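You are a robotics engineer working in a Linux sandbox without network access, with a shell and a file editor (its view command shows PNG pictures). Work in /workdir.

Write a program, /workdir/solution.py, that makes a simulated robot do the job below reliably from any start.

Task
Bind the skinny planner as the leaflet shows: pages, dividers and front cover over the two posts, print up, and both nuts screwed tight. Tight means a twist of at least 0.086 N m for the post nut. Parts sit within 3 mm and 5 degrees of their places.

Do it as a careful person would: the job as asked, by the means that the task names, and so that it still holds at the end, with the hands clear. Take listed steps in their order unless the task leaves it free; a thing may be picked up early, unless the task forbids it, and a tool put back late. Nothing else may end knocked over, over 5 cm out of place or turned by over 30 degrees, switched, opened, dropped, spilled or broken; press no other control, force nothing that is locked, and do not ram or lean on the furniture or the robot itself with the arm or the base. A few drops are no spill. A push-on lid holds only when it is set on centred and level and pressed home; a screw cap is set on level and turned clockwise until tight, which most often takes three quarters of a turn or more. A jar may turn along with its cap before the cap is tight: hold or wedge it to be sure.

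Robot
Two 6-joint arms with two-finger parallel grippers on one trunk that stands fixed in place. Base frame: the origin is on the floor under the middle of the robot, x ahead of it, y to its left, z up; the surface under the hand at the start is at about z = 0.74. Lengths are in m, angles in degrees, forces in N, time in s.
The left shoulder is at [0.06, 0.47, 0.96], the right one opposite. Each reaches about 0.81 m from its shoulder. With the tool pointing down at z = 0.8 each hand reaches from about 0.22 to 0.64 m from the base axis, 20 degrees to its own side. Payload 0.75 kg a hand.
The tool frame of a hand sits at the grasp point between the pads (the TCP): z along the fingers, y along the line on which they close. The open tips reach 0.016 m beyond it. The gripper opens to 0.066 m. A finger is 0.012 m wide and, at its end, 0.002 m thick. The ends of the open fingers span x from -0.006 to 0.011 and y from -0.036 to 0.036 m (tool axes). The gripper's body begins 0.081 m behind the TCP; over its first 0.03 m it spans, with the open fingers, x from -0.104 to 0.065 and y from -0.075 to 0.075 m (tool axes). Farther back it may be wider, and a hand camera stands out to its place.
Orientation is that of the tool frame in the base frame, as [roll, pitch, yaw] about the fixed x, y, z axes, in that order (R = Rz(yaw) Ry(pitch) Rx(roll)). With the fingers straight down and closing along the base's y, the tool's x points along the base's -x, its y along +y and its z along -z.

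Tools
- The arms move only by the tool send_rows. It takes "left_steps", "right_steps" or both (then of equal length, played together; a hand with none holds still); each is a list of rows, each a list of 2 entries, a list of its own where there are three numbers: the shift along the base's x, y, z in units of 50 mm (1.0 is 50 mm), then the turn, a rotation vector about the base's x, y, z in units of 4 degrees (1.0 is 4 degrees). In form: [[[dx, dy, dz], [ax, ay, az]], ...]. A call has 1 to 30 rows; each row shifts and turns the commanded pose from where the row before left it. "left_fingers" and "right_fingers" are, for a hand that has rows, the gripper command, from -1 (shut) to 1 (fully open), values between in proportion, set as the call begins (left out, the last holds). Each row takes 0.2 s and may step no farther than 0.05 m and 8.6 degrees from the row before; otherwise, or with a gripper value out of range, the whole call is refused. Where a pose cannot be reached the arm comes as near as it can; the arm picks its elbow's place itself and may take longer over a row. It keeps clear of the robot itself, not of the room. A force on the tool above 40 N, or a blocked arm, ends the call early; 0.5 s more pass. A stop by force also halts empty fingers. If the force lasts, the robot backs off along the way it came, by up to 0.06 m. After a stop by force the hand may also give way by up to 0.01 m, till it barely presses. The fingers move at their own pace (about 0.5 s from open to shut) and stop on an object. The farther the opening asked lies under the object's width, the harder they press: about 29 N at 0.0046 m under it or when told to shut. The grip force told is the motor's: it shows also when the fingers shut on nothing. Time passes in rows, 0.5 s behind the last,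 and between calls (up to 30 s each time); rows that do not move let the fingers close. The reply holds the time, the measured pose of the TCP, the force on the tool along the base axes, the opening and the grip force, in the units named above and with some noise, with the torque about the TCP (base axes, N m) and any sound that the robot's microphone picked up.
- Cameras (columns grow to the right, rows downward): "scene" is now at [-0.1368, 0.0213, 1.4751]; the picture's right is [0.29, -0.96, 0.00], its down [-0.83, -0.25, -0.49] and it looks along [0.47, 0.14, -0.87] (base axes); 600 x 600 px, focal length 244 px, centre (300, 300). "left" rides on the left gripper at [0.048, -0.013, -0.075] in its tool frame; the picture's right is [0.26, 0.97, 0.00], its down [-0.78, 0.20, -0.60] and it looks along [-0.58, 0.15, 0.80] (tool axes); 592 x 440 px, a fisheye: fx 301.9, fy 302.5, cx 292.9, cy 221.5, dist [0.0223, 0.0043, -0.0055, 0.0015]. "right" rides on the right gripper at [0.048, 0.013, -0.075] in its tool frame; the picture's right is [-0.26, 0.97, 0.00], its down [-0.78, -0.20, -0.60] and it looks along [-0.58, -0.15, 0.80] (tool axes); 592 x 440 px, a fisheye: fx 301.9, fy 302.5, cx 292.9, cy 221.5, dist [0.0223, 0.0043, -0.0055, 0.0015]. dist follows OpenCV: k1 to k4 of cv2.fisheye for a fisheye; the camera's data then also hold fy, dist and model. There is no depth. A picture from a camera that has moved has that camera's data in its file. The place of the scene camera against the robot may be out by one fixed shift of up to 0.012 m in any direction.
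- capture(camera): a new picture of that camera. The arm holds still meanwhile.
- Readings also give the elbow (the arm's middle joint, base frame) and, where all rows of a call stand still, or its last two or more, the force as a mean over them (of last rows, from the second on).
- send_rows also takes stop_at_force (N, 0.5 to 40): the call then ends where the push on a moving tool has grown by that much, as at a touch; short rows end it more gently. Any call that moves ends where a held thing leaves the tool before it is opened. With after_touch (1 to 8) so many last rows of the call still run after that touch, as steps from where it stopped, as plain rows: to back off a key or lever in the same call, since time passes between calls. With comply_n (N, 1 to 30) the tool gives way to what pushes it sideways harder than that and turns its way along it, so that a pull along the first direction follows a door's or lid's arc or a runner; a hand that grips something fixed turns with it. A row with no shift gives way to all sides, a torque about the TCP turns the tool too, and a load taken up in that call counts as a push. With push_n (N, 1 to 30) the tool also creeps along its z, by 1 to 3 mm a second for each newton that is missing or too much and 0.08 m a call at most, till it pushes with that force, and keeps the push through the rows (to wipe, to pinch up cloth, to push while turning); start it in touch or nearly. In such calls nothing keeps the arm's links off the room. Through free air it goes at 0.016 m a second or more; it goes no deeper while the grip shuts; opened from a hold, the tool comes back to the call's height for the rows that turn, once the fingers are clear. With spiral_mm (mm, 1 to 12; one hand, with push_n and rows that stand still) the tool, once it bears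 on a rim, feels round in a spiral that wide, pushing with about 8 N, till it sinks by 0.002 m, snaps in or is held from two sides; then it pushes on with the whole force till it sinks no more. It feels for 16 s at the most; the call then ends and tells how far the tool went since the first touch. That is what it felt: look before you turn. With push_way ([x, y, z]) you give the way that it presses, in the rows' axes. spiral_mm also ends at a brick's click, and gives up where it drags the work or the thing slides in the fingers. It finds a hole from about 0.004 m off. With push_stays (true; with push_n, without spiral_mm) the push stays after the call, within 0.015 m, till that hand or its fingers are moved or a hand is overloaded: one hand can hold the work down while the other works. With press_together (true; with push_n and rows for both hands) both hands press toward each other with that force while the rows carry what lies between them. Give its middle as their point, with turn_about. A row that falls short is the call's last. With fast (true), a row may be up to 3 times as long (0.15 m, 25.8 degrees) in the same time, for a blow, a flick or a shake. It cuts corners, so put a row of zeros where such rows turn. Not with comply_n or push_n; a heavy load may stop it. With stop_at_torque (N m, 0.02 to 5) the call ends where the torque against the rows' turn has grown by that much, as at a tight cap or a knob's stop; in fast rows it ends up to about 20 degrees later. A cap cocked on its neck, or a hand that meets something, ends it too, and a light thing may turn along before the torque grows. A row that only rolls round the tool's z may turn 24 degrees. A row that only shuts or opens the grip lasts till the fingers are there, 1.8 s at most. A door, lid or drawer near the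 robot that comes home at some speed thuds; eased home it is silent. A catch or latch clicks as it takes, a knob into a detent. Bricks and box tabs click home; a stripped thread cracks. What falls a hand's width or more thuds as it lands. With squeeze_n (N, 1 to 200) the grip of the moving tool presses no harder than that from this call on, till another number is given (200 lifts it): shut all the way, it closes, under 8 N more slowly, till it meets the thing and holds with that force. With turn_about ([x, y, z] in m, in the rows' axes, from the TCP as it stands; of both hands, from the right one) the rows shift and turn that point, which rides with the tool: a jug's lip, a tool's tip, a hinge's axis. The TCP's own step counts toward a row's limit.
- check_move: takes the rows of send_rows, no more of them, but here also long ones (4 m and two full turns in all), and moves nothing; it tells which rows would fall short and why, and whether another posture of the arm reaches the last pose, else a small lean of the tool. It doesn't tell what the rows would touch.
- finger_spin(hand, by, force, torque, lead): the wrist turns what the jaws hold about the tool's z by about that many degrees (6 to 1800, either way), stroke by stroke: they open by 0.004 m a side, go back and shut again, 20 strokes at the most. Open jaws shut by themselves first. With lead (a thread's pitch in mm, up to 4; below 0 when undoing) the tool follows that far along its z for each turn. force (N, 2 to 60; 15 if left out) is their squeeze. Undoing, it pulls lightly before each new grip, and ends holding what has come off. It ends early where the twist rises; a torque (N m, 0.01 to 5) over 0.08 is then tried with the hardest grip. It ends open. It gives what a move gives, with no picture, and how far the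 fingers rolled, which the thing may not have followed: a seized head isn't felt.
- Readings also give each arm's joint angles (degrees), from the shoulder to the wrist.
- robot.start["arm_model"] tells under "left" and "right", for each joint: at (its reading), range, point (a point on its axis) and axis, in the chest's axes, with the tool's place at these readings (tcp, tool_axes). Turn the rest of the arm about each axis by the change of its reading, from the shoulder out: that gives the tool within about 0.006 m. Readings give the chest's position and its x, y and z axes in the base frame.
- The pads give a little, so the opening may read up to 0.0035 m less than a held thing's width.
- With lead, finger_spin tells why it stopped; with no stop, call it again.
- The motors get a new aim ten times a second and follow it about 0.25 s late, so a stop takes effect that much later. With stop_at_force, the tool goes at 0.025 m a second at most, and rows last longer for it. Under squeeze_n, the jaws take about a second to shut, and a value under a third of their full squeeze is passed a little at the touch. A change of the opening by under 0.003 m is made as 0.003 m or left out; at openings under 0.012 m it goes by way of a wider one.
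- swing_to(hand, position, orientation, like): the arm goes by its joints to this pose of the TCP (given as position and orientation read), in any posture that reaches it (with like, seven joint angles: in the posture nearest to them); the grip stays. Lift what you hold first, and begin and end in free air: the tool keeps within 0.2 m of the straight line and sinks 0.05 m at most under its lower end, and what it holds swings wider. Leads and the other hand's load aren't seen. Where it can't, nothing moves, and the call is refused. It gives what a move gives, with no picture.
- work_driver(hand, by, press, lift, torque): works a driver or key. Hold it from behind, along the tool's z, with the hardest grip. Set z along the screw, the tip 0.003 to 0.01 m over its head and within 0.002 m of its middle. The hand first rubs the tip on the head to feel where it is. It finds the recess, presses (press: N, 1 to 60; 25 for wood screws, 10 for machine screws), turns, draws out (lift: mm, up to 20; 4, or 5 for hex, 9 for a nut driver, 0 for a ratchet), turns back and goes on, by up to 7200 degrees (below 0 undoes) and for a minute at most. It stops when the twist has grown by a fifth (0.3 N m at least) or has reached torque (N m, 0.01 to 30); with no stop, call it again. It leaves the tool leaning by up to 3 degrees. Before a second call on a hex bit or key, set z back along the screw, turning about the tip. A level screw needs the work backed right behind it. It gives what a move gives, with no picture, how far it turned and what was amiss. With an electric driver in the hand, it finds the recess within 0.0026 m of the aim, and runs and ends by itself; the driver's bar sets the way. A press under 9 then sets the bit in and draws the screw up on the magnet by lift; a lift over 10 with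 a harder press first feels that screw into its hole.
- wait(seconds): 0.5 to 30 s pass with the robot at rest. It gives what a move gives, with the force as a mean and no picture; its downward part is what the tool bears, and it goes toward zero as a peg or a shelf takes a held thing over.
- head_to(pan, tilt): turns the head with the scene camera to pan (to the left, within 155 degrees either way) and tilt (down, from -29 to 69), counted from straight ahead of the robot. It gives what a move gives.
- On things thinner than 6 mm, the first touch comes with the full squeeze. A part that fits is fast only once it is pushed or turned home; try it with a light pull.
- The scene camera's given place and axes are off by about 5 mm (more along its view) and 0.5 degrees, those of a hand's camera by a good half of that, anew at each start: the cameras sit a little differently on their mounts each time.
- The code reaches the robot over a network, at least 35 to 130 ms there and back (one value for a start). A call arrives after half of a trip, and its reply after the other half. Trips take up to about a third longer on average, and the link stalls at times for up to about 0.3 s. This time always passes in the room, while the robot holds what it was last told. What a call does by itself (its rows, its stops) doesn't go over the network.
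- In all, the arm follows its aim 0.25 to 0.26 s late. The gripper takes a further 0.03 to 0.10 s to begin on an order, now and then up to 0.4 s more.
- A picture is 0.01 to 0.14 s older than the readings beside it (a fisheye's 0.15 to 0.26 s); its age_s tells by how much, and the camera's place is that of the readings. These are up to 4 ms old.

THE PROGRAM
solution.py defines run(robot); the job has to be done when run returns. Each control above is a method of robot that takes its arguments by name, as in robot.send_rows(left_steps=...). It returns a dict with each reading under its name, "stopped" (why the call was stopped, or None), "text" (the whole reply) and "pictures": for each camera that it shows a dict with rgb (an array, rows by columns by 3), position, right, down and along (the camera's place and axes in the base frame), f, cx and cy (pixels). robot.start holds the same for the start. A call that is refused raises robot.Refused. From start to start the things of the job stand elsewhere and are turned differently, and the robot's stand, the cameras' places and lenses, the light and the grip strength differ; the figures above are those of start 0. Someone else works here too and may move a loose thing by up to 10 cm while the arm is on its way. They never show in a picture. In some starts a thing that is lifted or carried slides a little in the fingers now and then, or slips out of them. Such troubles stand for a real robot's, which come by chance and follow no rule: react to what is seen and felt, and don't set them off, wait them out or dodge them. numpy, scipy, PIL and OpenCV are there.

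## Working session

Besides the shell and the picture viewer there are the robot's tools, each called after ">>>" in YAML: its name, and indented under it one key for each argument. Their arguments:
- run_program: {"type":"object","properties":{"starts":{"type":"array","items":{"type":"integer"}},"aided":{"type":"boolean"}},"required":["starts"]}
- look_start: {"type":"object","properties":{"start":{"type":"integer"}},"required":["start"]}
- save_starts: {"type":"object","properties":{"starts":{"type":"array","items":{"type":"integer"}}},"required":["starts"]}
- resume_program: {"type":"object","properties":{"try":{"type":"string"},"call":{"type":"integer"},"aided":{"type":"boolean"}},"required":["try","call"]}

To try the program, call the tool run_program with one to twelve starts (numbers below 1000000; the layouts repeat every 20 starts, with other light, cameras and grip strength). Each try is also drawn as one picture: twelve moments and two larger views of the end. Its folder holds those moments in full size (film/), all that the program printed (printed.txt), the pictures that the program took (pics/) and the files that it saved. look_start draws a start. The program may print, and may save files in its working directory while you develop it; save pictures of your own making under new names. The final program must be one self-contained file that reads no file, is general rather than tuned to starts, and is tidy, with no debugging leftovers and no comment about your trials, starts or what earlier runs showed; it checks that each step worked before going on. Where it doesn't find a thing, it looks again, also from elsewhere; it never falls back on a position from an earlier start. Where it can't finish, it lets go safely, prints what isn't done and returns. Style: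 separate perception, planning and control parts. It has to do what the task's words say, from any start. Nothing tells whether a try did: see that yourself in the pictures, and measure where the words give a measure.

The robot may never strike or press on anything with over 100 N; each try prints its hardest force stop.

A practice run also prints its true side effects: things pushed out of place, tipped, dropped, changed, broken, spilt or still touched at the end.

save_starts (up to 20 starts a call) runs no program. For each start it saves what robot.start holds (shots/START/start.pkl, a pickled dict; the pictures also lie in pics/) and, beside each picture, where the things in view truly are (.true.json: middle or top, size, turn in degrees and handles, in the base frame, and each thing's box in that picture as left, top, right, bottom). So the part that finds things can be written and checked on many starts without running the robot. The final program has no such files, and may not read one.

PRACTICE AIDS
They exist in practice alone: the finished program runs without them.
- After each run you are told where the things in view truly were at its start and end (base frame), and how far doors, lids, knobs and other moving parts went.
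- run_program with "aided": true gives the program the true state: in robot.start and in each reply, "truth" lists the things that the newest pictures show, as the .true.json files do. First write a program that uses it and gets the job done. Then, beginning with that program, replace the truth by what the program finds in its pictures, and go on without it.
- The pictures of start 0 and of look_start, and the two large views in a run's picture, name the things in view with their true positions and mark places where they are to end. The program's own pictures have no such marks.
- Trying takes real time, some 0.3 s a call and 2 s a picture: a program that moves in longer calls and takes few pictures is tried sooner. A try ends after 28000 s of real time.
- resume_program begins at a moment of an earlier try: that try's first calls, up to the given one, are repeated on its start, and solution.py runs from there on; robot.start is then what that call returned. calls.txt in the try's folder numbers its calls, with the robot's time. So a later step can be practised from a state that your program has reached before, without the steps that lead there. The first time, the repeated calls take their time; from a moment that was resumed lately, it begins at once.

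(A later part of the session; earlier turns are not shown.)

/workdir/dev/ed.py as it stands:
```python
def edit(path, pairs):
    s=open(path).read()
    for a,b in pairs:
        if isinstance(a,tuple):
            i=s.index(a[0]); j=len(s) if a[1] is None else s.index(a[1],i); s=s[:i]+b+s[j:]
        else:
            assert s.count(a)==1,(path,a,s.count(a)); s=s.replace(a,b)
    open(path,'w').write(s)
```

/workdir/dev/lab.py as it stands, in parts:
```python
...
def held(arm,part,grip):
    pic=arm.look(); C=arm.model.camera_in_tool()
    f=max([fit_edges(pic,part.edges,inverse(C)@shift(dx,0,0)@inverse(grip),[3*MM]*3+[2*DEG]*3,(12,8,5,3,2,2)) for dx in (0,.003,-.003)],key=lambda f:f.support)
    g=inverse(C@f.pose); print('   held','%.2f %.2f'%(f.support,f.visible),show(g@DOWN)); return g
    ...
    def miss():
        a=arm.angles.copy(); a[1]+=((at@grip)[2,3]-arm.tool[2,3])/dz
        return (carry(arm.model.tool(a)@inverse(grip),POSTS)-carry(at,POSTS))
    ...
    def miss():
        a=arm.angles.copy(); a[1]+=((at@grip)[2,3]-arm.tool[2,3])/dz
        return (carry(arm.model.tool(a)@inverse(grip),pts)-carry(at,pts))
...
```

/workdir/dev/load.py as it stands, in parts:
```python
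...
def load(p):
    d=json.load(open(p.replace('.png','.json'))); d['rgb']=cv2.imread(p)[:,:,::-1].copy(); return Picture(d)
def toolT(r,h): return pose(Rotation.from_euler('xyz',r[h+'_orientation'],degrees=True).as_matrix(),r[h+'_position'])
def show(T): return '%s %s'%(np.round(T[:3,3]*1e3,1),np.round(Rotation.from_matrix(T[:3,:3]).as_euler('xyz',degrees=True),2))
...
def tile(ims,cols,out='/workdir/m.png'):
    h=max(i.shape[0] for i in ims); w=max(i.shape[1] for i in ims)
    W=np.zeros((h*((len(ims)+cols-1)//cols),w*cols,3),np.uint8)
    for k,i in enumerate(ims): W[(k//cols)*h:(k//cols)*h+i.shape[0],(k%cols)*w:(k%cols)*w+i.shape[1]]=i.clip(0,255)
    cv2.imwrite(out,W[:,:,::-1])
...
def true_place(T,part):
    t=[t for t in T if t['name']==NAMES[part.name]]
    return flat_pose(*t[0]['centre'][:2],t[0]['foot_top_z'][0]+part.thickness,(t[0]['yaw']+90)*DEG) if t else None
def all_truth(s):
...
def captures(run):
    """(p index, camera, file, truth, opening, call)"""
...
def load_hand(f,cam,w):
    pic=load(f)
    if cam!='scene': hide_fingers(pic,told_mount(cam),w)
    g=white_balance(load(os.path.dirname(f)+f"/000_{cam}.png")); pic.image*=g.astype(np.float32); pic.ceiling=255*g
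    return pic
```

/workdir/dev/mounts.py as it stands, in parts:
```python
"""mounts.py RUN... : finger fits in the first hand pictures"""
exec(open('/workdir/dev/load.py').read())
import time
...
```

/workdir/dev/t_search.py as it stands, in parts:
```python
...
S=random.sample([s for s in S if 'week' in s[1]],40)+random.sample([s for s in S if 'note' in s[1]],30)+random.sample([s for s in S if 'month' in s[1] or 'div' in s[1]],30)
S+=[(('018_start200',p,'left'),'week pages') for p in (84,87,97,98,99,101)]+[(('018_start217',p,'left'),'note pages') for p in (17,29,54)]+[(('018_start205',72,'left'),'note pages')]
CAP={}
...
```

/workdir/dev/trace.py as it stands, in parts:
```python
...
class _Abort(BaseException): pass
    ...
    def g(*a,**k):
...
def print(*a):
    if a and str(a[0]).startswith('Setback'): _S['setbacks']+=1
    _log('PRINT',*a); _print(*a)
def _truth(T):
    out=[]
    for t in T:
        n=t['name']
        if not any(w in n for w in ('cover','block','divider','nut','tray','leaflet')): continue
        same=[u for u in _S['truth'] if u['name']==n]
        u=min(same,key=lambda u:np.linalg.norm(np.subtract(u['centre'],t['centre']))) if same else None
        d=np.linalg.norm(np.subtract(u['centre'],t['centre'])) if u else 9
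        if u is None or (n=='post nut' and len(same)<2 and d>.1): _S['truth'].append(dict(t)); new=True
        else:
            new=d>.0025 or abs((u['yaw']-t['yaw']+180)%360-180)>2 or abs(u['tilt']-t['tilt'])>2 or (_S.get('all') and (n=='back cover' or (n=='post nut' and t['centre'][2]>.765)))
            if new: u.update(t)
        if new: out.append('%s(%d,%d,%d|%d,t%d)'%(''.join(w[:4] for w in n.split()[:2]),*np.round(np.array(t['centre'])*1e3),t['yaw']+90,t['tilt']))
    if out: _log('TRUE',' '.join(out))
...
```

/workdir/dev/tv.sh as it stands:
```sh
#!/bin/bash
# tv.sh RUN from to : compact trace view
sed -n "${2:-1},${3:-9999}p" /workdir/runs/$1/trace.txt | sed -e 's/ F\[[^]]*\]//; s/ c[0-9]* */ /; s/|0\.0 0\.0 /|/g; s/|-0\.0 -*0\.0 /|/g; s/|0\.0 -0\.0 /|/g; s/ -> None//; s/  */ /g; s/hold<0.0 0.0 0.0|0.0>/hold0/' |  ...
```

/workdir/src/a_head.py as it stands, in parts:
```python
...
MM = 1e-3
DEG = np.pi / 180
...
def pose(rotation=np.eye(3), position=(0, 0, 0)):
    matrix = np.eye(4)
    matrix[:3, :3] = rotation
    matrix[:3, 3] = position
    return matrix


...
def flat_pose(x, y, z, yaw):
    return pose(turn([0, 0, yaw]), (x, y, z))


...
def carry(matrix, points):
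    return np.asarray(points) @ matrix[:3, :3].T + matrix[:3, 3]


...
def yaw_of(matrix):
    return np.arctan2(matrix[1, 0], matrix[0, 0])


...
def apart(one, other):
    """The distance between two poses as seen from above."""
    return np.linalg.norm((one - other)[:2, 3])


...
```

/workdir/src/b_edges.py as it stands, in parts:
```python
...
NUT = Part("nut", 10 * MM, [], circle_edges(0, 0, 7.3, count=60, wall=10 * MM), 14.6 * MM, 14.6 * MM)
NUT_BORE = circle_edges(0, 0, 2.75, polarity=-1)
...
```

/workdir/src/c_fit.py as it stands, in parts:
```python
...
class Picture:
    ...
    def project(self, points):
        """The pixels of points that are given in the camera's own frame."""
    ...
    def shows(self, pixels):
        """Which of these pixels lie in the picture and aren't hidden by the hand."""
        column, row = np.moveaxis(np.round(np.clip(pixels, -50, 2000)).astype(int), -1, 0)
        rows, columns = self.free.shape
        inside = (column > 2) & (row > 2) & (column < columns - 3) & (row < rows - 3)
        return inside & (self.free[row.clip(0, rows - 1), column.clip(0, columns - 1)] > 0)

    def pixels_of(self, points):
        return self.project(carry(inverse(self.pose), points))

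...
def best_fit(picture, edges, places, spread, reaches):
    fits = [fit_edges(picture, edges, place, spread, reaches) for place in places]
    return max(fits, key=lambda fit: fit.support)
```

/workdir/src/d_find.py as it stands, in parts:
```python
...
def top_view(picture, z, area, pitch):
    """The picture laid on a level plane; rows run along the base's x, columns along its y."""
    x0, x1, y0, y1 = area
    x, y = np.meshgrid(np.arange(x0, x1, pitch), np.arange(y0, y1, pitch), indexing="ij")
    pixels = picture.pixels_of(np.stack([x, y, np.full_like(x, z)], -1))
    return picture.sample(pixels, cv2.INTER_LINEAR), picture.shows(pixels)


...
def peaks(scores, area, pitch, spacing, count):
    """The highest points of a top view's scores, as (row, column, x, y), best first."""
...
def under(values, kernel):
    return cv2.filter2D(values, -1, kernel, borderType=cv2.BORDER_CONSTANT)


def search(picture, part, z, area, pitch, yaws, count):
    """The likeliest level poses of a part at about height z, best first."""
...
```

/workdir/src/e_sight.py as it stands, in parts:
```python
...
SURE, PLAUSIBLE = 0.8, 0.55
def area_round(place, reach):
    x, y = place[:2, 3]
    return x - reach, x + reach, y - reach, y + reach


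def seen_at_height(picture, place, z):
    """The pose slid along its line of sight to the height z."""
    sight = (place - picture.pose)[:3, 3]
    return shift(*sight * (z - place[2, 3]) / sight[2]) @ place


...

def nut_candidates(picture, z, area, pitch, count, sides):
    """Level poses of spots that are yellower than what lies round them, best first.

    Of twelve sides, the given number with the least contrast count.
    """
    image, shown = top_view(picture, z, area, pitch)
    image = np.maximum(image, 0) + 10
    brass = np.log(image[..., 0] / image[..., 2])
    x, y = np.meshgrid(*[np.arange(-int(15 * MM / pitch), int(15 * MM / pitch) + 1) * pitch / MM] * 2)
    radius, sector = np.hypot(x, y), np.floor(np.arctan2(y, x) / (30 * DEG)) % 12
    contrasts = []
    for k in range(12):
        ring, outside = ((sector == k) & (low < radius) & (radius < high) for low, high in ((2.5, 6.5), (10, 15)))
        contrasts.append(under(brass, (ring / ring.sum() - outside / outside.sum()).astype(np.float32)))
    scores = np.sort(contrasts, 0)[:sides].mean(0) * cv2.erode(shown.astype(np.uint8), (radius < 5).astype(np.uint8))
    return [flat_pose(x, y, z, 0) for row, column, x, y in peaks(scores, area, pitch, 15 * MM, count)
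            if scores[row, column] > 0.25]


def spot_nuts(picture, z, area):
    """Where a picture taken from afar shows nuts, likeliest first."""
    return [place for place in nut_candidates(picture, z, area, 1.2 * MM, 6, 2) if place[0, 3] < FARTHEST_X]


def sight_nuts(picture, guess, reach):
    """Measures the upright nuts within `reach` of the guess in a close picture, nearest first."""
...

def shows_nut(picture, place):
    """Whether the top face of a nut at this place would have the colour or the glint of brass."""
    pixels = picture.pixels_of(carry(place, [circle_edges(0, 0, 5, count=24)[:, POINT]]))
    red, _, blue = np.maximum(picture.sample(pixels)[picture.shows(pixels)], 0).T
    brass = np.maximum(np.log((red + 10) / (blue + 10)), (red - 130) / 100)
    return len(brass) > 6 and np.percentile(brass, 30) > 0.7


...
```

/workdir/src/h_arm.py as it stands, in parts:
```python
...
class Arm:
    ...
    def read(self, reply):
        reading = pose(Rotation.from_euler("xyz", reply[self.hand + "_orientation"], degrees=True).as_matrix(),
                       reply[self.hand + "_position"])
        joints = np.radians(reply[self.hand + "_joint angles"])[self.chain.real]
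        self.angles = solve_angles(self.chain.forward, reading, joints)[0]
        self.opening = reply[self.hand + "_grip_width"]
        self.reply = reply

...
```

```bash
cd /workdir && dev/tv.sh 022_start301 196 262 170 | grep -v "choose_leg\|spot_\|overview\|sight_held"; echo; dev/tv.sh 022_start301 432 448 170;  echo; dev/tv.sh 022_start9 164 171 190; echo; dev/tv.sh 022_start318 180 191 190
```

```text
 552.5 p102 = look_with_load -> . toolT<367.0 288.7 822.9|0.9 -7.3 -145.3> w55.4 gripT<-3.5 -0.4 5.0|0.3 -7.2 0.0> 
 552.5 p102 = sight_stack month pages <432.0 230.7 764.0|-145.3> -> fit 0.88 <431.2 231.7 763.8|0.1 0.1 -144.8> 
 552.5 p102 = sight_posts <431.2 231.7 775.0|-144.8> -> fit 0.82 <430.9 232.0 775.0|-144.5> 
 570.4 p102 = set_on left T<433.5 234.4 781.0|0.3 -7.2 -144.5> err [-0.4 -0.8 -0.5 -0.2 0.2 0.1] 
 570.4 p103 TRUE strifron(440,240,774|216,t0)
 570.4 p104 = look_with_load -> . toolT<432.8 234.0 780.2|0.4 -7.3 -144.5> w55.4 gripT<-3.5 -0.4 5.0|0.2 -7.3 0.0> 
 574.4 p105 TRUE montpage(440,240,761|216,t0) strifron(371,295,817|216,t1)
 574.4 p106 = look_with_load -> . toolT<364.9 290.0 823.1|0.8 -7.1 -144.7> w55.4 gripT<-3.5 -0.4 5.0|0.3 -7.2 0.0> 
 574.4 p106 = sight_stack month pages <431.2 231.7 764.0|-144.8> -> fit 0.90 <430.5 232.6 763.8|0.1 0.1 -144.3> 
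 574.4 p106 = sight_posts <430.5 232.6 775.0|-144.3> -> fit 0.84 <430.4 232.9 775.0|-144.1> 
 583.7 p106 = set_on left T<433.0 235.3 781.0|0.3 -7.2 -144.0> err [-0.4 -0.8 -0.6 0. 0.4 0.1] 
 583.7 p107 TRUE strifron(439,241,774|217,t0)
 583.7 p108 = look_with_load -> . toolT<432.8 235.3 780.2|0.1 -7.4 -143.9> w55.0 gripT<-3.5 -0.4 5.0|0.2 -7.3 0.0> 
 587.8 p109 TRUE backcove(439,241,757|217,t0) weekpage(439,242,753|217,t0) orantab(434,238,757|217,t0) strifron(370,295,815|217,t1)
 587.8 p110 = look_with_load -> . toolT<363.9 289.4 821.3|1.0 -6.8 -144.2> w55.4 gripT<-3.5 -0.4 5.0|0.3 -7.2 0.0> 
 587.8 p110 = sight_stack month pages <430.5 232.6 764.0|-144.3> -> fit 0.88 <428.9 233.1 763.7|0.0 0.1 -143.8> 
 587.8 p110 = sight_posts <428.9 233.1 775.0|-143.8> -> fit 0.92 <429.1 233.4 775.0|-143.7> 
 599.9 p110 = set_on left T<431.7 235.8 781.0|0.3 -7.2 -143.6> err [-0.1 -0.3 -0.6 0. 0.1 0.1] 
 599.9 p111 TRUE strifron(439,242,774|217,t0)
 599.9 p112 = look_with_load -> . toolT<431.9 236.0 779.9|0.3 -7.2 -143.5> w55.4 gripT<-3.5 -0.4 5.0|0.2 -7.3 0.0> 
 603.9 p113 TRUE notepage(438,242,745|217,t0) tealtab(433,239,749|218,t0) montpage(438,242,761|217,t0) strifron(368,293,818|217,t1)
 603.9 p114 = look_with_load -> . toolT<361.9 287.9 823.5|0.9 -7.0 -143.7> w55.4 gripT<-3.5 -0.4 5.0|0.3 -7.2 0.0> 
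 603.9 p114 = sight_stack month pages <428.9 233.1 764.0|-143.8> -> fit 0.87 <428.2 233.7 763.7|-143.8> 
 603.9 p114 = sight_posts <428.2 233.7 775.0|-143.8> -> fit 0.96 <428.6 234.0 775.0|-143.5> 
 638.8 p114 = set_on left T<431.2 236.4 781.0|0.3 -7.2 -143.5> err [-1.4 0.4 1.1 -0.1 0.3 0.2] 
 638.8 p115 TRUE strifron(437,243,776|217,t1)
 638.8 p116 = look_with_load -> . toolT<430.1 236.9 781.7|0.2 -7.4 -143.3> w55.4 gripT<-3.6 -0.4 5.0|0.1 -7.9 0.0> 
 642.6 p117 TRUE backcove(437,243,757|216,t0) strifron(367,296,816|217,t1)
 642.6 p118 = look_with_load -> . toolT<361.2 291.1 822.1|0.8 -7.8 -144.0> w55.4 gripT<-3.7 -0.4 5.0|0.1 -8.7 0.0> 
 642.6 p118 = sight_stack month pages <428.2 233.7 764.0|-143.8> -> fit 0.88 <427.5 234.5 763.7|0.0 0.1 -144.7> 
 642.6 p118 = sight_posts <427.5 234.5 775.0|-144.7> -> fit 0.88 <427.7 234.8 775.0|-144.6> 
 657.9 p118 = set_on left T<430.5 237.2 781.0|0.1 -8.7 -144.6> err [ 0.1 -0.4 -0.4 -0.1 -0.2 0.3] 
 657.9 p119 TRUE strifron(437,243,774|216,t0)
 657.9 p120 = look_with_load -> . toolT<430.8 237.5 780.2|0.3 -8.4 -144.3> w55.0 gripT<-3.7 -0.4 5.0|0.1 -8.7 0.0> 
 657.9 p120 ! thread_sheet Setback the front cover didn't go onto the posts
 657.9 p120 ! bind_sheet Setback the front cover didn't go onto the posts
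 657.9 p120 PRINT Setback: the front cover didn't go onto the posts.
 666.7 p120 > put_down <371.9 477.9 761.0|-7.8>
 674.8 p120 = lower_and_let_go <371.9 477.9 761.0|-7.8> 0.001 toolT<371.0 478.7 825.9|0.5 -9.6 -7.1> w65.9 
 674.8 p120 > bind_sheet front cover
 676.7 p121 TRUE weekpage(437,244,753|216,t0) orantab(432,240,757|216,t0) strifron(377,484,759|-7,t0)
 676.7 p122 = sight_sheet front cover <371.9 477.9 761.0|-7.8> -> fit 0.83 <371.5 476.9 760.6|-7.7> 
 686.9 p122 = pick front cover leg 0.2 left hold0 <371.5 476.9 760.7|-7.7>-><427.5 234.5 778.0|-144.7> last toolT<371.6 478.3 820.4|-0.1 -0.3 -7.4> w55.4 gripT<-1.1 0.0 7
 686.9 p122 > thread_sheet 
 692.8 p123 TRUE strifron(367,298,804|216,t1)
 692.8 p124 = look_with_load -> . toolT<359.3 292.2 811.5|-1.2 -0.1 -144.6> w55.4 gripT<-1.0 -0.4 7.2|-0.1 -0.0 0.2> 
 692.8 p124 = sight_stack month pages <427.5 234.5 764.0|-144.7> -> fit 0.91 <426.5 235.7 763.8|0.1 0.0 -144.4> 
 692.8 p124 = sight_posts <426.5 235.7 775.0|-144.4> -> fit 1.00 <426.8 235.8 775.0|-143.8> 
 716.4 p124 = set_on left T<427.4 236.7 783.2|-0.1 -0.0 -143.6> err [-2.7 0.6 -3.3 0.2 0.5 0.2] 
 716.4 p125 TRUE backcove(435,245,757|217,t0) notepage(435,244,745|217,t0) tealtab(430,241,749|218,t0) montpage(435,244,761|217,t0) strifron(434,245,771|217,t0)
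 716.4 p126 = look_with_load -> . toolT<425.1 237.6 779.5|-0.5 -0.1 -143.4> w55.4 gripT<-1.0 -0.4 7.2|-0.1 -0.0 0.2> 
 722.1 p126 = lower_and_let_go <426.8 235.8 767.0|-143.8> 0.0025 toolT<432.6 231.6 820.0|0.4 0.0 -144.3> w65.9 
 722.1 p127 TRUE backcove(438,242,757|216,t0) notepage(438,242,745|216,t0) tealtab(433,239,749|217,t0) weekpage(439,242,753|216,t0) montpage(438,242,761|216,t0) strifron(
 722.1 p128 = sight_sheet front cover <426.8 235.8 767.0|-143.8> -> fit 0.97 <429.4 233.1 766.5|-0.0 0.1 -144.6> 
 722.1 p128 = sight_posts <429.4 233.1 774.5|-144.6> -> fit 0.78 <429.0 233.6 774.5|-144.9> 

1274.8 p206 > has_nut 1
1274.8 p206 = has_nut -> False 
1274.8 p206 = choose_leg nut <281.2 -24.6 756.0|0.0> <360.6 343.8 785.0|105.8> [] -> leg 0.4 left hold<1.5 0.0 0.0|0.0> <281.2 -24.6 756.0|-60.0>-><360.6 343.8 785.0|105.
1281.9 p207 TRUE postnut(254,58,751|227,t0)
1281.9 p208 = sight_nuts <281.2 -24.6 756.0|-60.0> 0.11 -> [] 
1281.9 p208 > overview <281.2 -24.6 756.0|0.0>
1291.8 p209 = overview -> . 
1291.8 p209 = spot_tray [<355.3 -27.4 750.0|3.8>, <355.3 -27.4 750.0|-1.2>, <355.3 -27.4 750.0|8.8>, <355.3 -27.4 750.0|-6.2>, <355.3 -27.4 750.0|13.8>] -> <354.5 -28.2 7
1291.8 p209 = spot_nuts 0.756 [0.08123, 0.4812, -0.2246, 0.1754] -> [<246.8 65.8 756.0|0.0>] 
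1300.4 p211 = sight_nuts <246.8 65.8 756.0|0.0> 0.11 -> [<241.2 53.2 755.1|0.0>] 
1300.4 p211 = choose_leg nut <241.0 53.2 756.0|0.0> <360.6 343.8 785.0|105.8> [] -> leg 0.5 left hold<1.5 0.0 0.0|0.0> <241.0 53.2 756.0|-30.0>-><360.6 343.8 785.0|105.8>
1303.3 p213 = sight_nuts <241.0 53.2 756.0|-30.0> 0.11 -> [<241.1 53.2 755.5|-30.0>] 
1325.1 p213 ! pick Setback the fingers didn't get down round the nut
1325.1 p213 ! fit_nut Setback the fingers didn't get down round the nut
1325.1 p213 PRINT Setback: the fingers didn't get down round the nut.
1330.3 p213 > fit_nut 1
1330.3 p213 > has_nut 1

 400.8 p65 = note_if_bound month pages <369.1 189.3 764.1|-24.4> -> True 
 400.8 p65 > bind_sheet front cover
 400.8 p65 = choose_leg front cover <411.6 -21.9 761.0|-0.8> <369.1 189.3 778.0|-24.4> [] -> leg 1.7 left hold<0.0 0.0 0.0|0.0 -15.0 0.0> <411.6 -21.9 761.0|-0.8>-><369.1 189.3 778.0|-24.4> 
 404.1 p67 = sight_sheet front cover <411.6 -21.9 761.0|-0.8> -> fit 0.96 <405.1 -15.7 760.6|-0.3 0.1 0.4> 
 411.5 p67 ! pick Setback the fingers didn't get down round the front cover
 411.5 p67 ! bind_sheet Setback the fingers didn't get down round the front cover
 411.5 p67 PRINT Setback: the fingers didn't get down round the front cover.
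 415.6 p67 > bind_sheet front cover

 423.6 p74 = has_nut -> False 
 423.6 p74 = choose_leg nut <253.4 417.9 756.0|0.0> <399.6 267.6 785.0|101.5> [] -> leg 0.5 left hold<1.5 0.0 0.0|0.0> <253.4 417.9 756.0|-90.0>-><399.6 267.6 785.0|101.5> last 
 428.7 p76 = sight_nuts <253.4 417.9 756.0|-90.0> 0.11 -> [<251.9 418.5 755.4|-90.0>] 
 444.8 p76 = pick nut leg 0.5 left hold<1.5 0.0 0.0|0.0> <251.8 418.7 756.0|-90.0>-><399.6 267.6 785.0|101.5> last toolT<254.9 414.5 819.3|-0.3 -0.3 -90.5> w14.0 gripT<0.7 0.0 7.5|0.0> 
 444.8 p76 > set_nut 0
 452.8 p77 TRUE postnut(376,292,802|99,t2) pagetray(332,524,749|-4,t0)
 452.8 p77 = sight_held nut <378.7 298.8 805.6|1.2 -1.4 101.7> 
 452.8 p77 ! look_with_load Setback the nut isn't in the fingers as it was taken
 452.8 p77 ! set_nut Setback the nut isn't in the fingers as it was taken
 452.8 p77 ! fit_nut Setback the nut isn't in the fingers as it was taken
 452.8 p77 PRINT Setback: the nut isn't in the fingers as it was taken.
 458.0 p77 > put_down <245.0 -30.0 756.0|0.0>
```

```bash
cd /workdir && python - <<'EOF'
import glob,re,numpy as np
for f in sorted(glob.glob('runs/0[12]*/trace.txt')):
    pos={}; out=[]; held=set(); ctx=''
    for l in open(f):
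        m=re.search(r'> (bind_sheet|fit_nut) ?(.*)',l)
        if m: ctx=m.group(2).strip()
        if re.search(r'= pick ',l): held.add(l.split('= pick ')[1][:4])
        if 'TRUE' in l:
            for n,x,y in re.findall(r'(\w+)\((-?\d+),(-?\d+),',l):
                if n=='postnut': continue
                p=np.array([int(x),int(y)])
                k={'stri':'fron'}.get(n[:4],n[:4])
                if n in pos and np.linalg.norm(p-pos[n])>25 and k not in held and not ctx.isdigit(): out.append('%s %s->%s @%s[%s]'%(n,pos[n],p,l.split()[0],ctx[:5]))
                pos[n]=p
    if out: print(f[5:-10],'; '.join(out[:4]))
EOF
grep -n "class Slide" -B3 -A45 old/src_wedge/g_plan.py | grep -n "grip" ; python dev/mont.py 022_start318 2 1 76 77
```

```text
021_start301 backcove [436 241]->[458 215] @448.0[month]
7:278-    grip: np.ndarray
32:303-        grip, point = grip_at(bench.top, end, 12 * MM), bench.turning_point(goal)
34:305-        cost += np.mean([strain(model, place @ grip) for place in way]) + apart(start, goal) / 0.15
36:307-            rolls = np.abs(np.diff([model.reach(place @ grip)[5] for place in way]))
38:309-                slides.append(Slide(cost + 0.4 * rolls.sum(), grip, way))
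```

View /workdir/m.png

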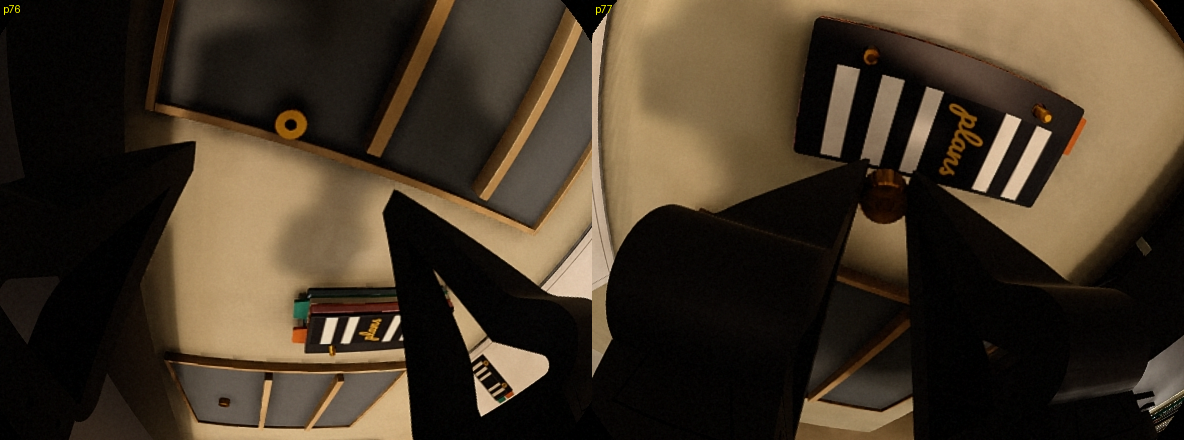

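```bash
cd /workdir && cat > dev/t_nut.py <<'EOF'
"""t_nut.py RUN... : loose-nut detection in close pictures, for weights of the brightness term"""
exec(open('/workdir/dev/load.py').read())
cv2.setNumThreads(1)
import inspect,re
src=open('/workdir/src/e_sight.py').read()
src=src[src.index('def nut_candidates'):src.index('def spot_nuts')]
V={'old':'np.log(image[..., 0] / image[..., 2])','.5':'np.log(image[..., 0] ** 1.5 / image[..., 2])','.3':'np.log(image[..., 0] ** 1.3 / image[..., 2])'}
res={k:[0,0,0,0,0,0] for k in V}; miss=[]
for run in sys.argv[1:]:
    seen=0
    C=captures(run)
    for (p,cam,f,T,w,i),nx in zip(C,C[1:]):
        if cam=='scene' or w<.06 or nx[5]==i+1: continue
        pic=None
        N=[t for t in T if t['name']=='post nut' and t['centre'][2]<.755]
        if not N: continue
        d=json.load(open(f.replace('.png','.json'))); eye=np.array(d['position'])
        for t in N:
            far=eye[2]>1
            if np.hypot(*(eye-t['centre'])[:2])>(.15 if far else .11): continue
            if seen>14: break
            pic=pic or load_hand(f,cam,w); g=flat_pose(*t['centre'][:2],t['foot_top_z'][1],0)
            if not pic.shows(pic.pixels_of(carry(g,[[[0,0,0],[.015,0,0],[-.015,0,0],[0,.015,0],[0,-.015,0]]]))).all(): continue
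            seen+=1
            for k,v in V.items():
                exec(src.replace(V['old'],v),globals())
                P=spot_nuts(pic,g[2,3],area_round(g,.2))[:2] if far else sight_nuts(pic,g,.11)
                ok=any(apart(q,g)<.045 for q in P); o=3*far
                res[k][o]+=1; res[k][o+1]+=ok; res[k][o+2]+=len(P)-ok
                if not ok: miss.append('%s:%s:p%d%s'%(k,run[2:].replace('_start','/'),p,'F'*far))
print(res); print(' '.join(miss))
EOF
R=$(ls runs | grep "^0\(18\|21\|22\)_" ); time (echo $R | xargs -n 18 -P2 python dev/t_nut.py 2>&1 | cut -c1-1500)
```

```text
Traceback (most recent call last):
  File "/workdir/dev/t_nut.py", line 30, in <module>
    if not ok: miss.append('%s:%s:p%d%s'%(k,run[2:].replace('_start','/'),p,'F'*far))
                                                                            ~~~^~~~
TypeError: can't multiply sequence by non-int of type 'numpy.bool'
Traceback (most recent call last):
  File "/workdir/dev/t_nut.py", line 30, in <module>
    if not ok: miss.append('%s:%s:p%d%s'%(k,run[2:].replace('_start','/'),p,'F'*far))
                                                                            ~~~^~~~
TypeError: can't multiply sequence by non-int of type 'numpy.bool'
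real	0m7.366s
user	0m9.232s
sys	0m0.634s
```

```bash
cd /workdir && sed -i 's/far=eye\[2\]>1/far=int(eye[2]>1)/' dev/t_nut.py; R=$(ls runs | grep "^0\(18\|21\|22\)_" ); time (echo $R | xargs -n 18 -P2 python dev/t_nut.py 2>&1 | cut -c1-1500)
```

```text
{'old': [69, 49, 4, 78, 76, 44], '.5': [69, 59, 2, 78, 77, 73], '.3': [69, 57, 2, 78, 77, 56]}
old:1/6:p48 old:1/8:p53 .5:1/8:p53 .3:1/8:p53 old:1/8:p55 .5:1/8:p55 .3:1/8:p55 old:2/200:p49 old:2/202:p16F old:2/202:p50 old:2/203:p45 .5:2/203:p45 .3:2/203:p45 old:2/205:p50 .5:2/205:p50 .3:2/205:p50 old:2/205:p52 old:2/205:p81 .5:2/205:p81 .3:2/205:p81 old:2/210:p22 .3:2/210:p22 old:2/214:p45 old:2/217:p154 .5:2/217:p154 .3:2/217:p154 old:2/217:p160 .3:2/217:p160 old:2/217:p166 old:2/217:p168F .5:2/217:p168F .3:2/217:p168F old:2/219:p44 .5:2/219:p44 .3:2/219:p44 old:2/219:p72 .5:2/219:p72 .3:2/219:p72 old:2/219:p130 .5:2/219:p130 .3:2/219:p130 old:2/219:p134 .3:2/219:p134 old:2/9:p44 old:2/9:p45 .5:2/9:p45
{'old': [84, 61, 0, 125, 121, 76], '.5': [84, 74, 0, 125, 124, 119], '.3': [84, 72, 0, 125, 124, 93]}
old:8/202:p17F old:8/203:p140F old:8/205:p105 old:8/205:p120 .5:8/205:p120 .3:8/205:p120 old:8/205:p124 old:8/205:p129 old:8/209:p128 old:8/210:p24 old:8/210:p164 old:8/217:p172 .5:8/217:p172 .3:8/217:p172 old:8/217:p178 .5:8/217:p178 .3:8/217:p178 old:8/217:p189 .5:8/217:p189 .3:8/217:p189 old:8/217:p196 .5:8/217:p196 .3:8/217:p196 old:8/219:p68 .5:8/219:p68 .3:8/219:p68 old:8/219:p110 .5:8/219:p110 .3:8/219:p110 old:8/219:p151 .3:8/219:p151 old:8/219:p155 .3:8/219:p155 old:1/304:p51 .5:1/304:p51 .3:1/304:p51 old:1/304:p85 .5:1/304:p85 .3:1/304:p85 old:1/304:p89 old:1/304:p91 .5:1/304:p91 .3:1/304:p91 old:1/312:p49 old:1/312:p76 old:1/313:p31 old:1/316:p14F .5:1/316:p14F .3:1/316:p14F old:1/316:p21F old:1/316:p45
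real	1m40.110s
user	2m44.710s
sys	0m7.407s
```

```bash
cd /workdir && cat > /tmp/crops.py <<'EOF'
exec(open('/workdir/dev/load.py').read())
src=open('/workdir/src/e_sight.py').read()
src=src[src.index('def nut_candidates'):src.index('def spot_nuts')]
exec(src.replace('np.log(image[..., 0] / image[..., 2])','np.log(image[..., 0] ** 1.5 / image[..., 2])'),globals())
ims=[]
for run,ps in (('021_start8',(53,55)),('022_start203',(45,)),('022_start205',(50,81)),('022_start217',(154,)),('022_start219',(44,72,130)),('022_start9',(45,)),('018_start205',(120,)),('018_start217',(172,189)),('018_start219',(68,110)),('021_start304',(51,85,91))):
    for p,cam,f,T,w,i in captures(run):
        if p not in ps: continue
        pic=load_hand(f,cam,w); eye=pic.pose[:3,3]
        t=min([t for t in T if t['name']=='post nut' and t['centre'][2]<.755],key=lambda t:np.hypot(*(eye-t['centre'])[:2]))
        g=flat_pose(*t['centre'][:2],t['foot_top_z'][1],0)
        u=pic.project(g[None,:3,3])[0].astype(int); im=np.pad(pic.image,((60,60),(60,60),(0,0)))[u[1]:u[1]+120,u[0]:u[0]+120].clip(0,255).astype(np.uint8)
        im=cv2.resize(im,None,fx=2,fy=2)
        C=nut_candidates(pic,g[2,3],area_round(g,.125),.6*MM,5,6); near=[(k,c) for k,c in enumerate(C) if apart(c,g)<.04]
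        s='' 
        if near:
            k,place=near[0]; z=g[2,3]
            fit=best_fit(pic, np.vstack([NUT.edges, NUT_BORE]), [seen_at_height(pic, place, z + rise * MM) for rise in (0, -7, 7)],[3 * MM] * 3 + [1e-3, 1e-3, 1e-4], (6, 4, 3, 2, 2)); s='c%d s%.2f'%(k,fit.support)
        cv2.putText(im,'%s p%d %s'%(run[-3:],p,s),(2,14),0,.5,(255,0,255),1); ims.append(im)
tile(ims,6)
EOF
python /tmp/crops.py
```

```text
(no output)
```

View /workdir/m.png

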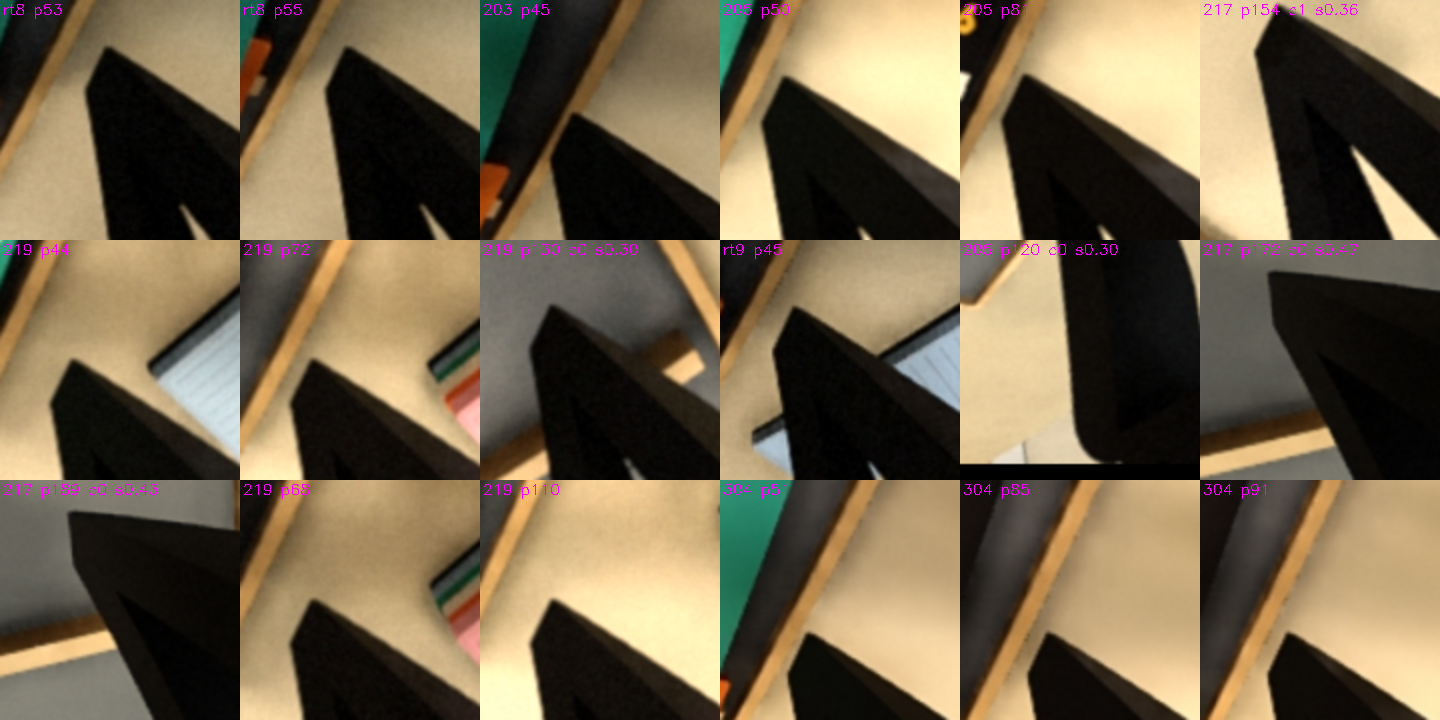

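```bash
cd /workdir && sed -i 's/pic.project(g\[None,:3,3\])\[0\]/pic.pixels_of(g[None,:3,3])[0]/' /tmp/crops.py && python /tmp/crops.py; grep -n "NUT_BORE\|NUT_FACE\|^NUT = " -A4 src/b_edges.py | head -40; grep -n "def fit_edges" -A48 src/c_fit.py
```

```text
119:NUT = Part("nut", 10 * MM, [], circle_edges(0, 0, 7.3, count=60, wall=10 * MM), 14.6 * MM, 14.6 * MM)
120:NUT_BORE = circle_edges(0, 0, 2.75, polarity=-1)
121:NUT_FACE = np.vstack([circle_edges(0, 0, 7.2, count=40), circle_edges(0, 0, 2.75, -1, 20)])
122-NUT_SEAT_Z = 0.777
123-THREAD_ANGLE, THREAD_LENGTH = 6 * 360 * DEG, 4.2 * MM
124-
125-# A tray's frame is turned like the sheets in its slots. Its floor, rims and rails are boxes,
94:def fit_edges(picture, edges, place, spread, reaches):
95-    """Moves `place` (by about `spread` at most) till the edges lie on those in the picture.
96-
97-    A seventh unknown is how far bright areas bloom into dark ones.
98-    """
99-    guess = inverse(picture.pose) @ place
100-    prior = np.diag(np.r_[spread, 0.3] ** -2.0)
101-    state = np.zeros(7)
102-    for reach in reaches:
103-        in_camera = guess @ nudge(state)
104-        points = edge_points(edges, in_camera)
105-        found, across, polarity, clear, visible = seek_edges(picture, points, edges, in_camera, reach)
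106-        if clear.sum() < 8:
107-            return Fit(place, guess, 0.0, np.zeros((6, 6)))
108-
109-        def misses(x):
110-            pixels = picture.project(carry(guess @ nudge(x), points[clear]))
111-            return ((pixels - found[clear]) * across[clear]).sum(1) + x[6] * polarity[clear]
112-
113-        miss, slope = jacobian(misses, state, [1e-5] * 3 + [1e-4] * 3 + [1e-3])
114-        step = np.zeros(7)
115-        for scale in reach / np.array([1, 2, 3, 5, 6]):
116-            weight = 0.25 / scale ** 2 / (1 + ((miss + slope @ step) / scale) ** 2) ** 2
117-            normal = (slope.T * weight) @ slope
118-            step = -np.linalg.solve(normal + prior, (slope.T * weight) @ miss + prior @ state)
119-        state = state + step
120-    support = (np.abs(miss + slope @ step) < 0.7).sum() / max(visible.sum(), len(edges) / 2)
121-    return Fit(place @ nudge(state), guess @ nudge(state), support, normal[:6, :6])
122-
123-
124-def best_fit(picture, edges, places, spread, reaches):
125-    fits = [fit_edges(picture, edges, place, spread, reaches) for place in places]
126-    return max(fits, key=lambda fit: fit.support)
127-
128-
```

View /workdir/m.png

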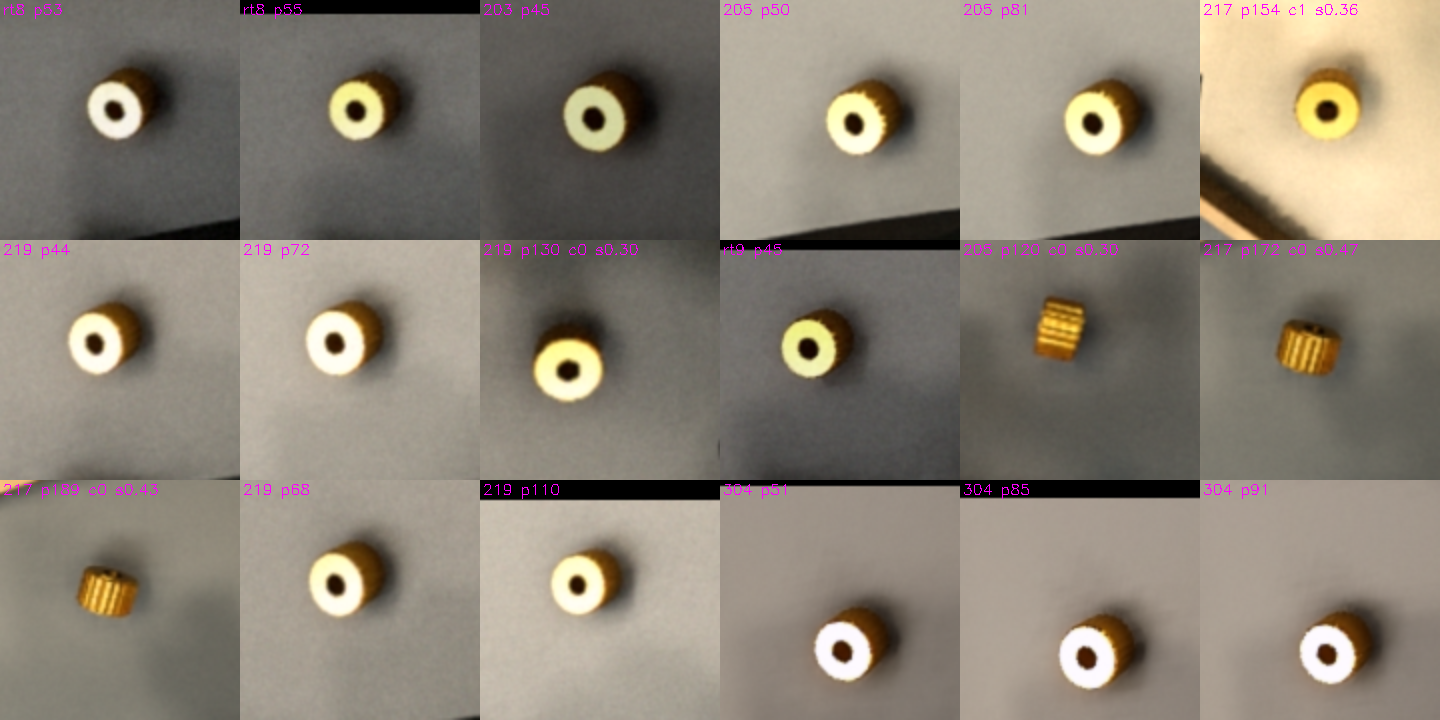

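```bash
cd /workdir && python - <<'EOF'
exec(open('/workdir/dev/ed.py').read())
edit('src/e_sight.py',[(('def nut_candidates','def shows_nut'),'''def ring_candidates(picture, z, area, pitch, feature, bands, sides, count):
    """Level poses of spots where a feature of the colour is greater in one band of radii than in the other.

    Of twelve sides, the given number with the least contrast count. The best spots come first.
    """
    image, shown = top_view(picture, z, area, pitch)
    values = feature(*np.moveaxis(np.maximum(image, 0) + 10, -1, 0))
    x, y = np.meshgrid(*[np.arange(-int(15 * MM / pitch), int(15 * MM / pitch) + 1) * pitch / MM] * 2)
    radius, sector = np.hypot(x, y), np.floor(np.arctan2(y, x) / (30 * DEG)) % 12
    contrasts = []
    for k in range(12):
        ring, beside = ((sector == k) & (low < radius) & (radius < high) for low, high in bands)
        contrasts.append(under(values, (ring / ring.sum() - beside / beside.sum()).astype(np.float32)))
    scores = np.sort(contrasts, 0)[:sides].mean(0) * cv2.erode(shown.astype(np.uint8), (radius < 5).astype(np.uint8))
    return [flat_pose(x, y, z, 0) for row, column, x, y in peaks(scores, area, pitch, 15 * MM, count)
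            if scores[row, column] > 0.25]


def brass_spots(picture, z, area, pitch, sides):
    bands = (2.5, 6.5), (10, 15)
    return ring_candidates(picture, z, area, pitch, lambda red, _, blue: np.log(red / blue), bands, sides, 6)


def spot_nuts(picture, z, area):
    """Where a picture taken from afar shows nuts, likeliest first."""
    return brass_spots(picture, z, area, 1.2 * MM, 2)


def sight_nuts(picture, guess, reach):
    """Measures the upright nuts within `reach` of the guess in a close picture, nearest first.

    A nut that glints has no colour, but it still has its dark bore.
    """
    edges, z, area = np.vstack([NUT.edges, NUT_BORE]), guess[2, 3], area_round(guess, reach + 15 * MM)
    bores = ring_candidates(picture, z, area, 0.6 * MM, lambda red, *_: np.log(red), ((3.5, 6.5), (0.5, 2.2)), 2, 5)
    fits = [best_fit(picture, edges, [seen_at_height(picture, place, z + rise * MM) for rise in (0, -7, 7)],
                     [3 * MM] * 3 + [1e-3, 1e-3, 1e-4], (6, 4, 3, 2, 2))
            for place in bores + brass_spots(picture, z, area, 0.6 * MM, 6)]
    places = []
    for fit in sorted(fits, key=lambda fit: -fit.support):
        if fit.support > PLAUSIBLE and all(apart(fit.place, other) > 10 * MM for other in places):
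            places.append(flat_pose(*fit.place[:3, 3], yaw_of(guess)))
    return sorted(places, key=lambda place: apart(place, guess))


''')])
s=open('dev/t_nut.py').read()
s=s.replace("src=src[src.index('def nut_candidates'):src.index('def spot_nuts')]\n","").replace("exec(src.replace(V['old'],v),globals())","pass")
s=s.replace("res={k","V={'new':0}\nres={k").replace("if not ok: miss","if not far and len(P)>ok: miss.append('FP:%s:p%d'%(run,p))\n                if not ok: miss")
open('dev/t_nut.py','w').write(s)
EOF
R=$(ls runs | grep "^0\(18\|21\|22\)_" ); time (echo $R | xargs -n 18 -P2 python dev/t_nut.py 2>&1 | cut -c1-1500)
```

```text
{'new': [69, 69, 4, 78, 76, 44]}
new:2/202:p16F FP:022_start217:p43 new:2/217:p168F FP:022_start318:p76 FP:022_start318:p79 FP:022_start318:p79
{'new': [84, 79, 1, 125, 121, 76]}
new:8/202:p17F FP:018_start202:p24 new:8/203:p140F new:8/205:p120 new:8/217:p172 new:8/217:p178 new:8/217:p189 new:8/217:p196 new:1/316:p14F new:1/316:p21F
real	0m58.571s
user	1m39.320s
sys	0m3.651s
```

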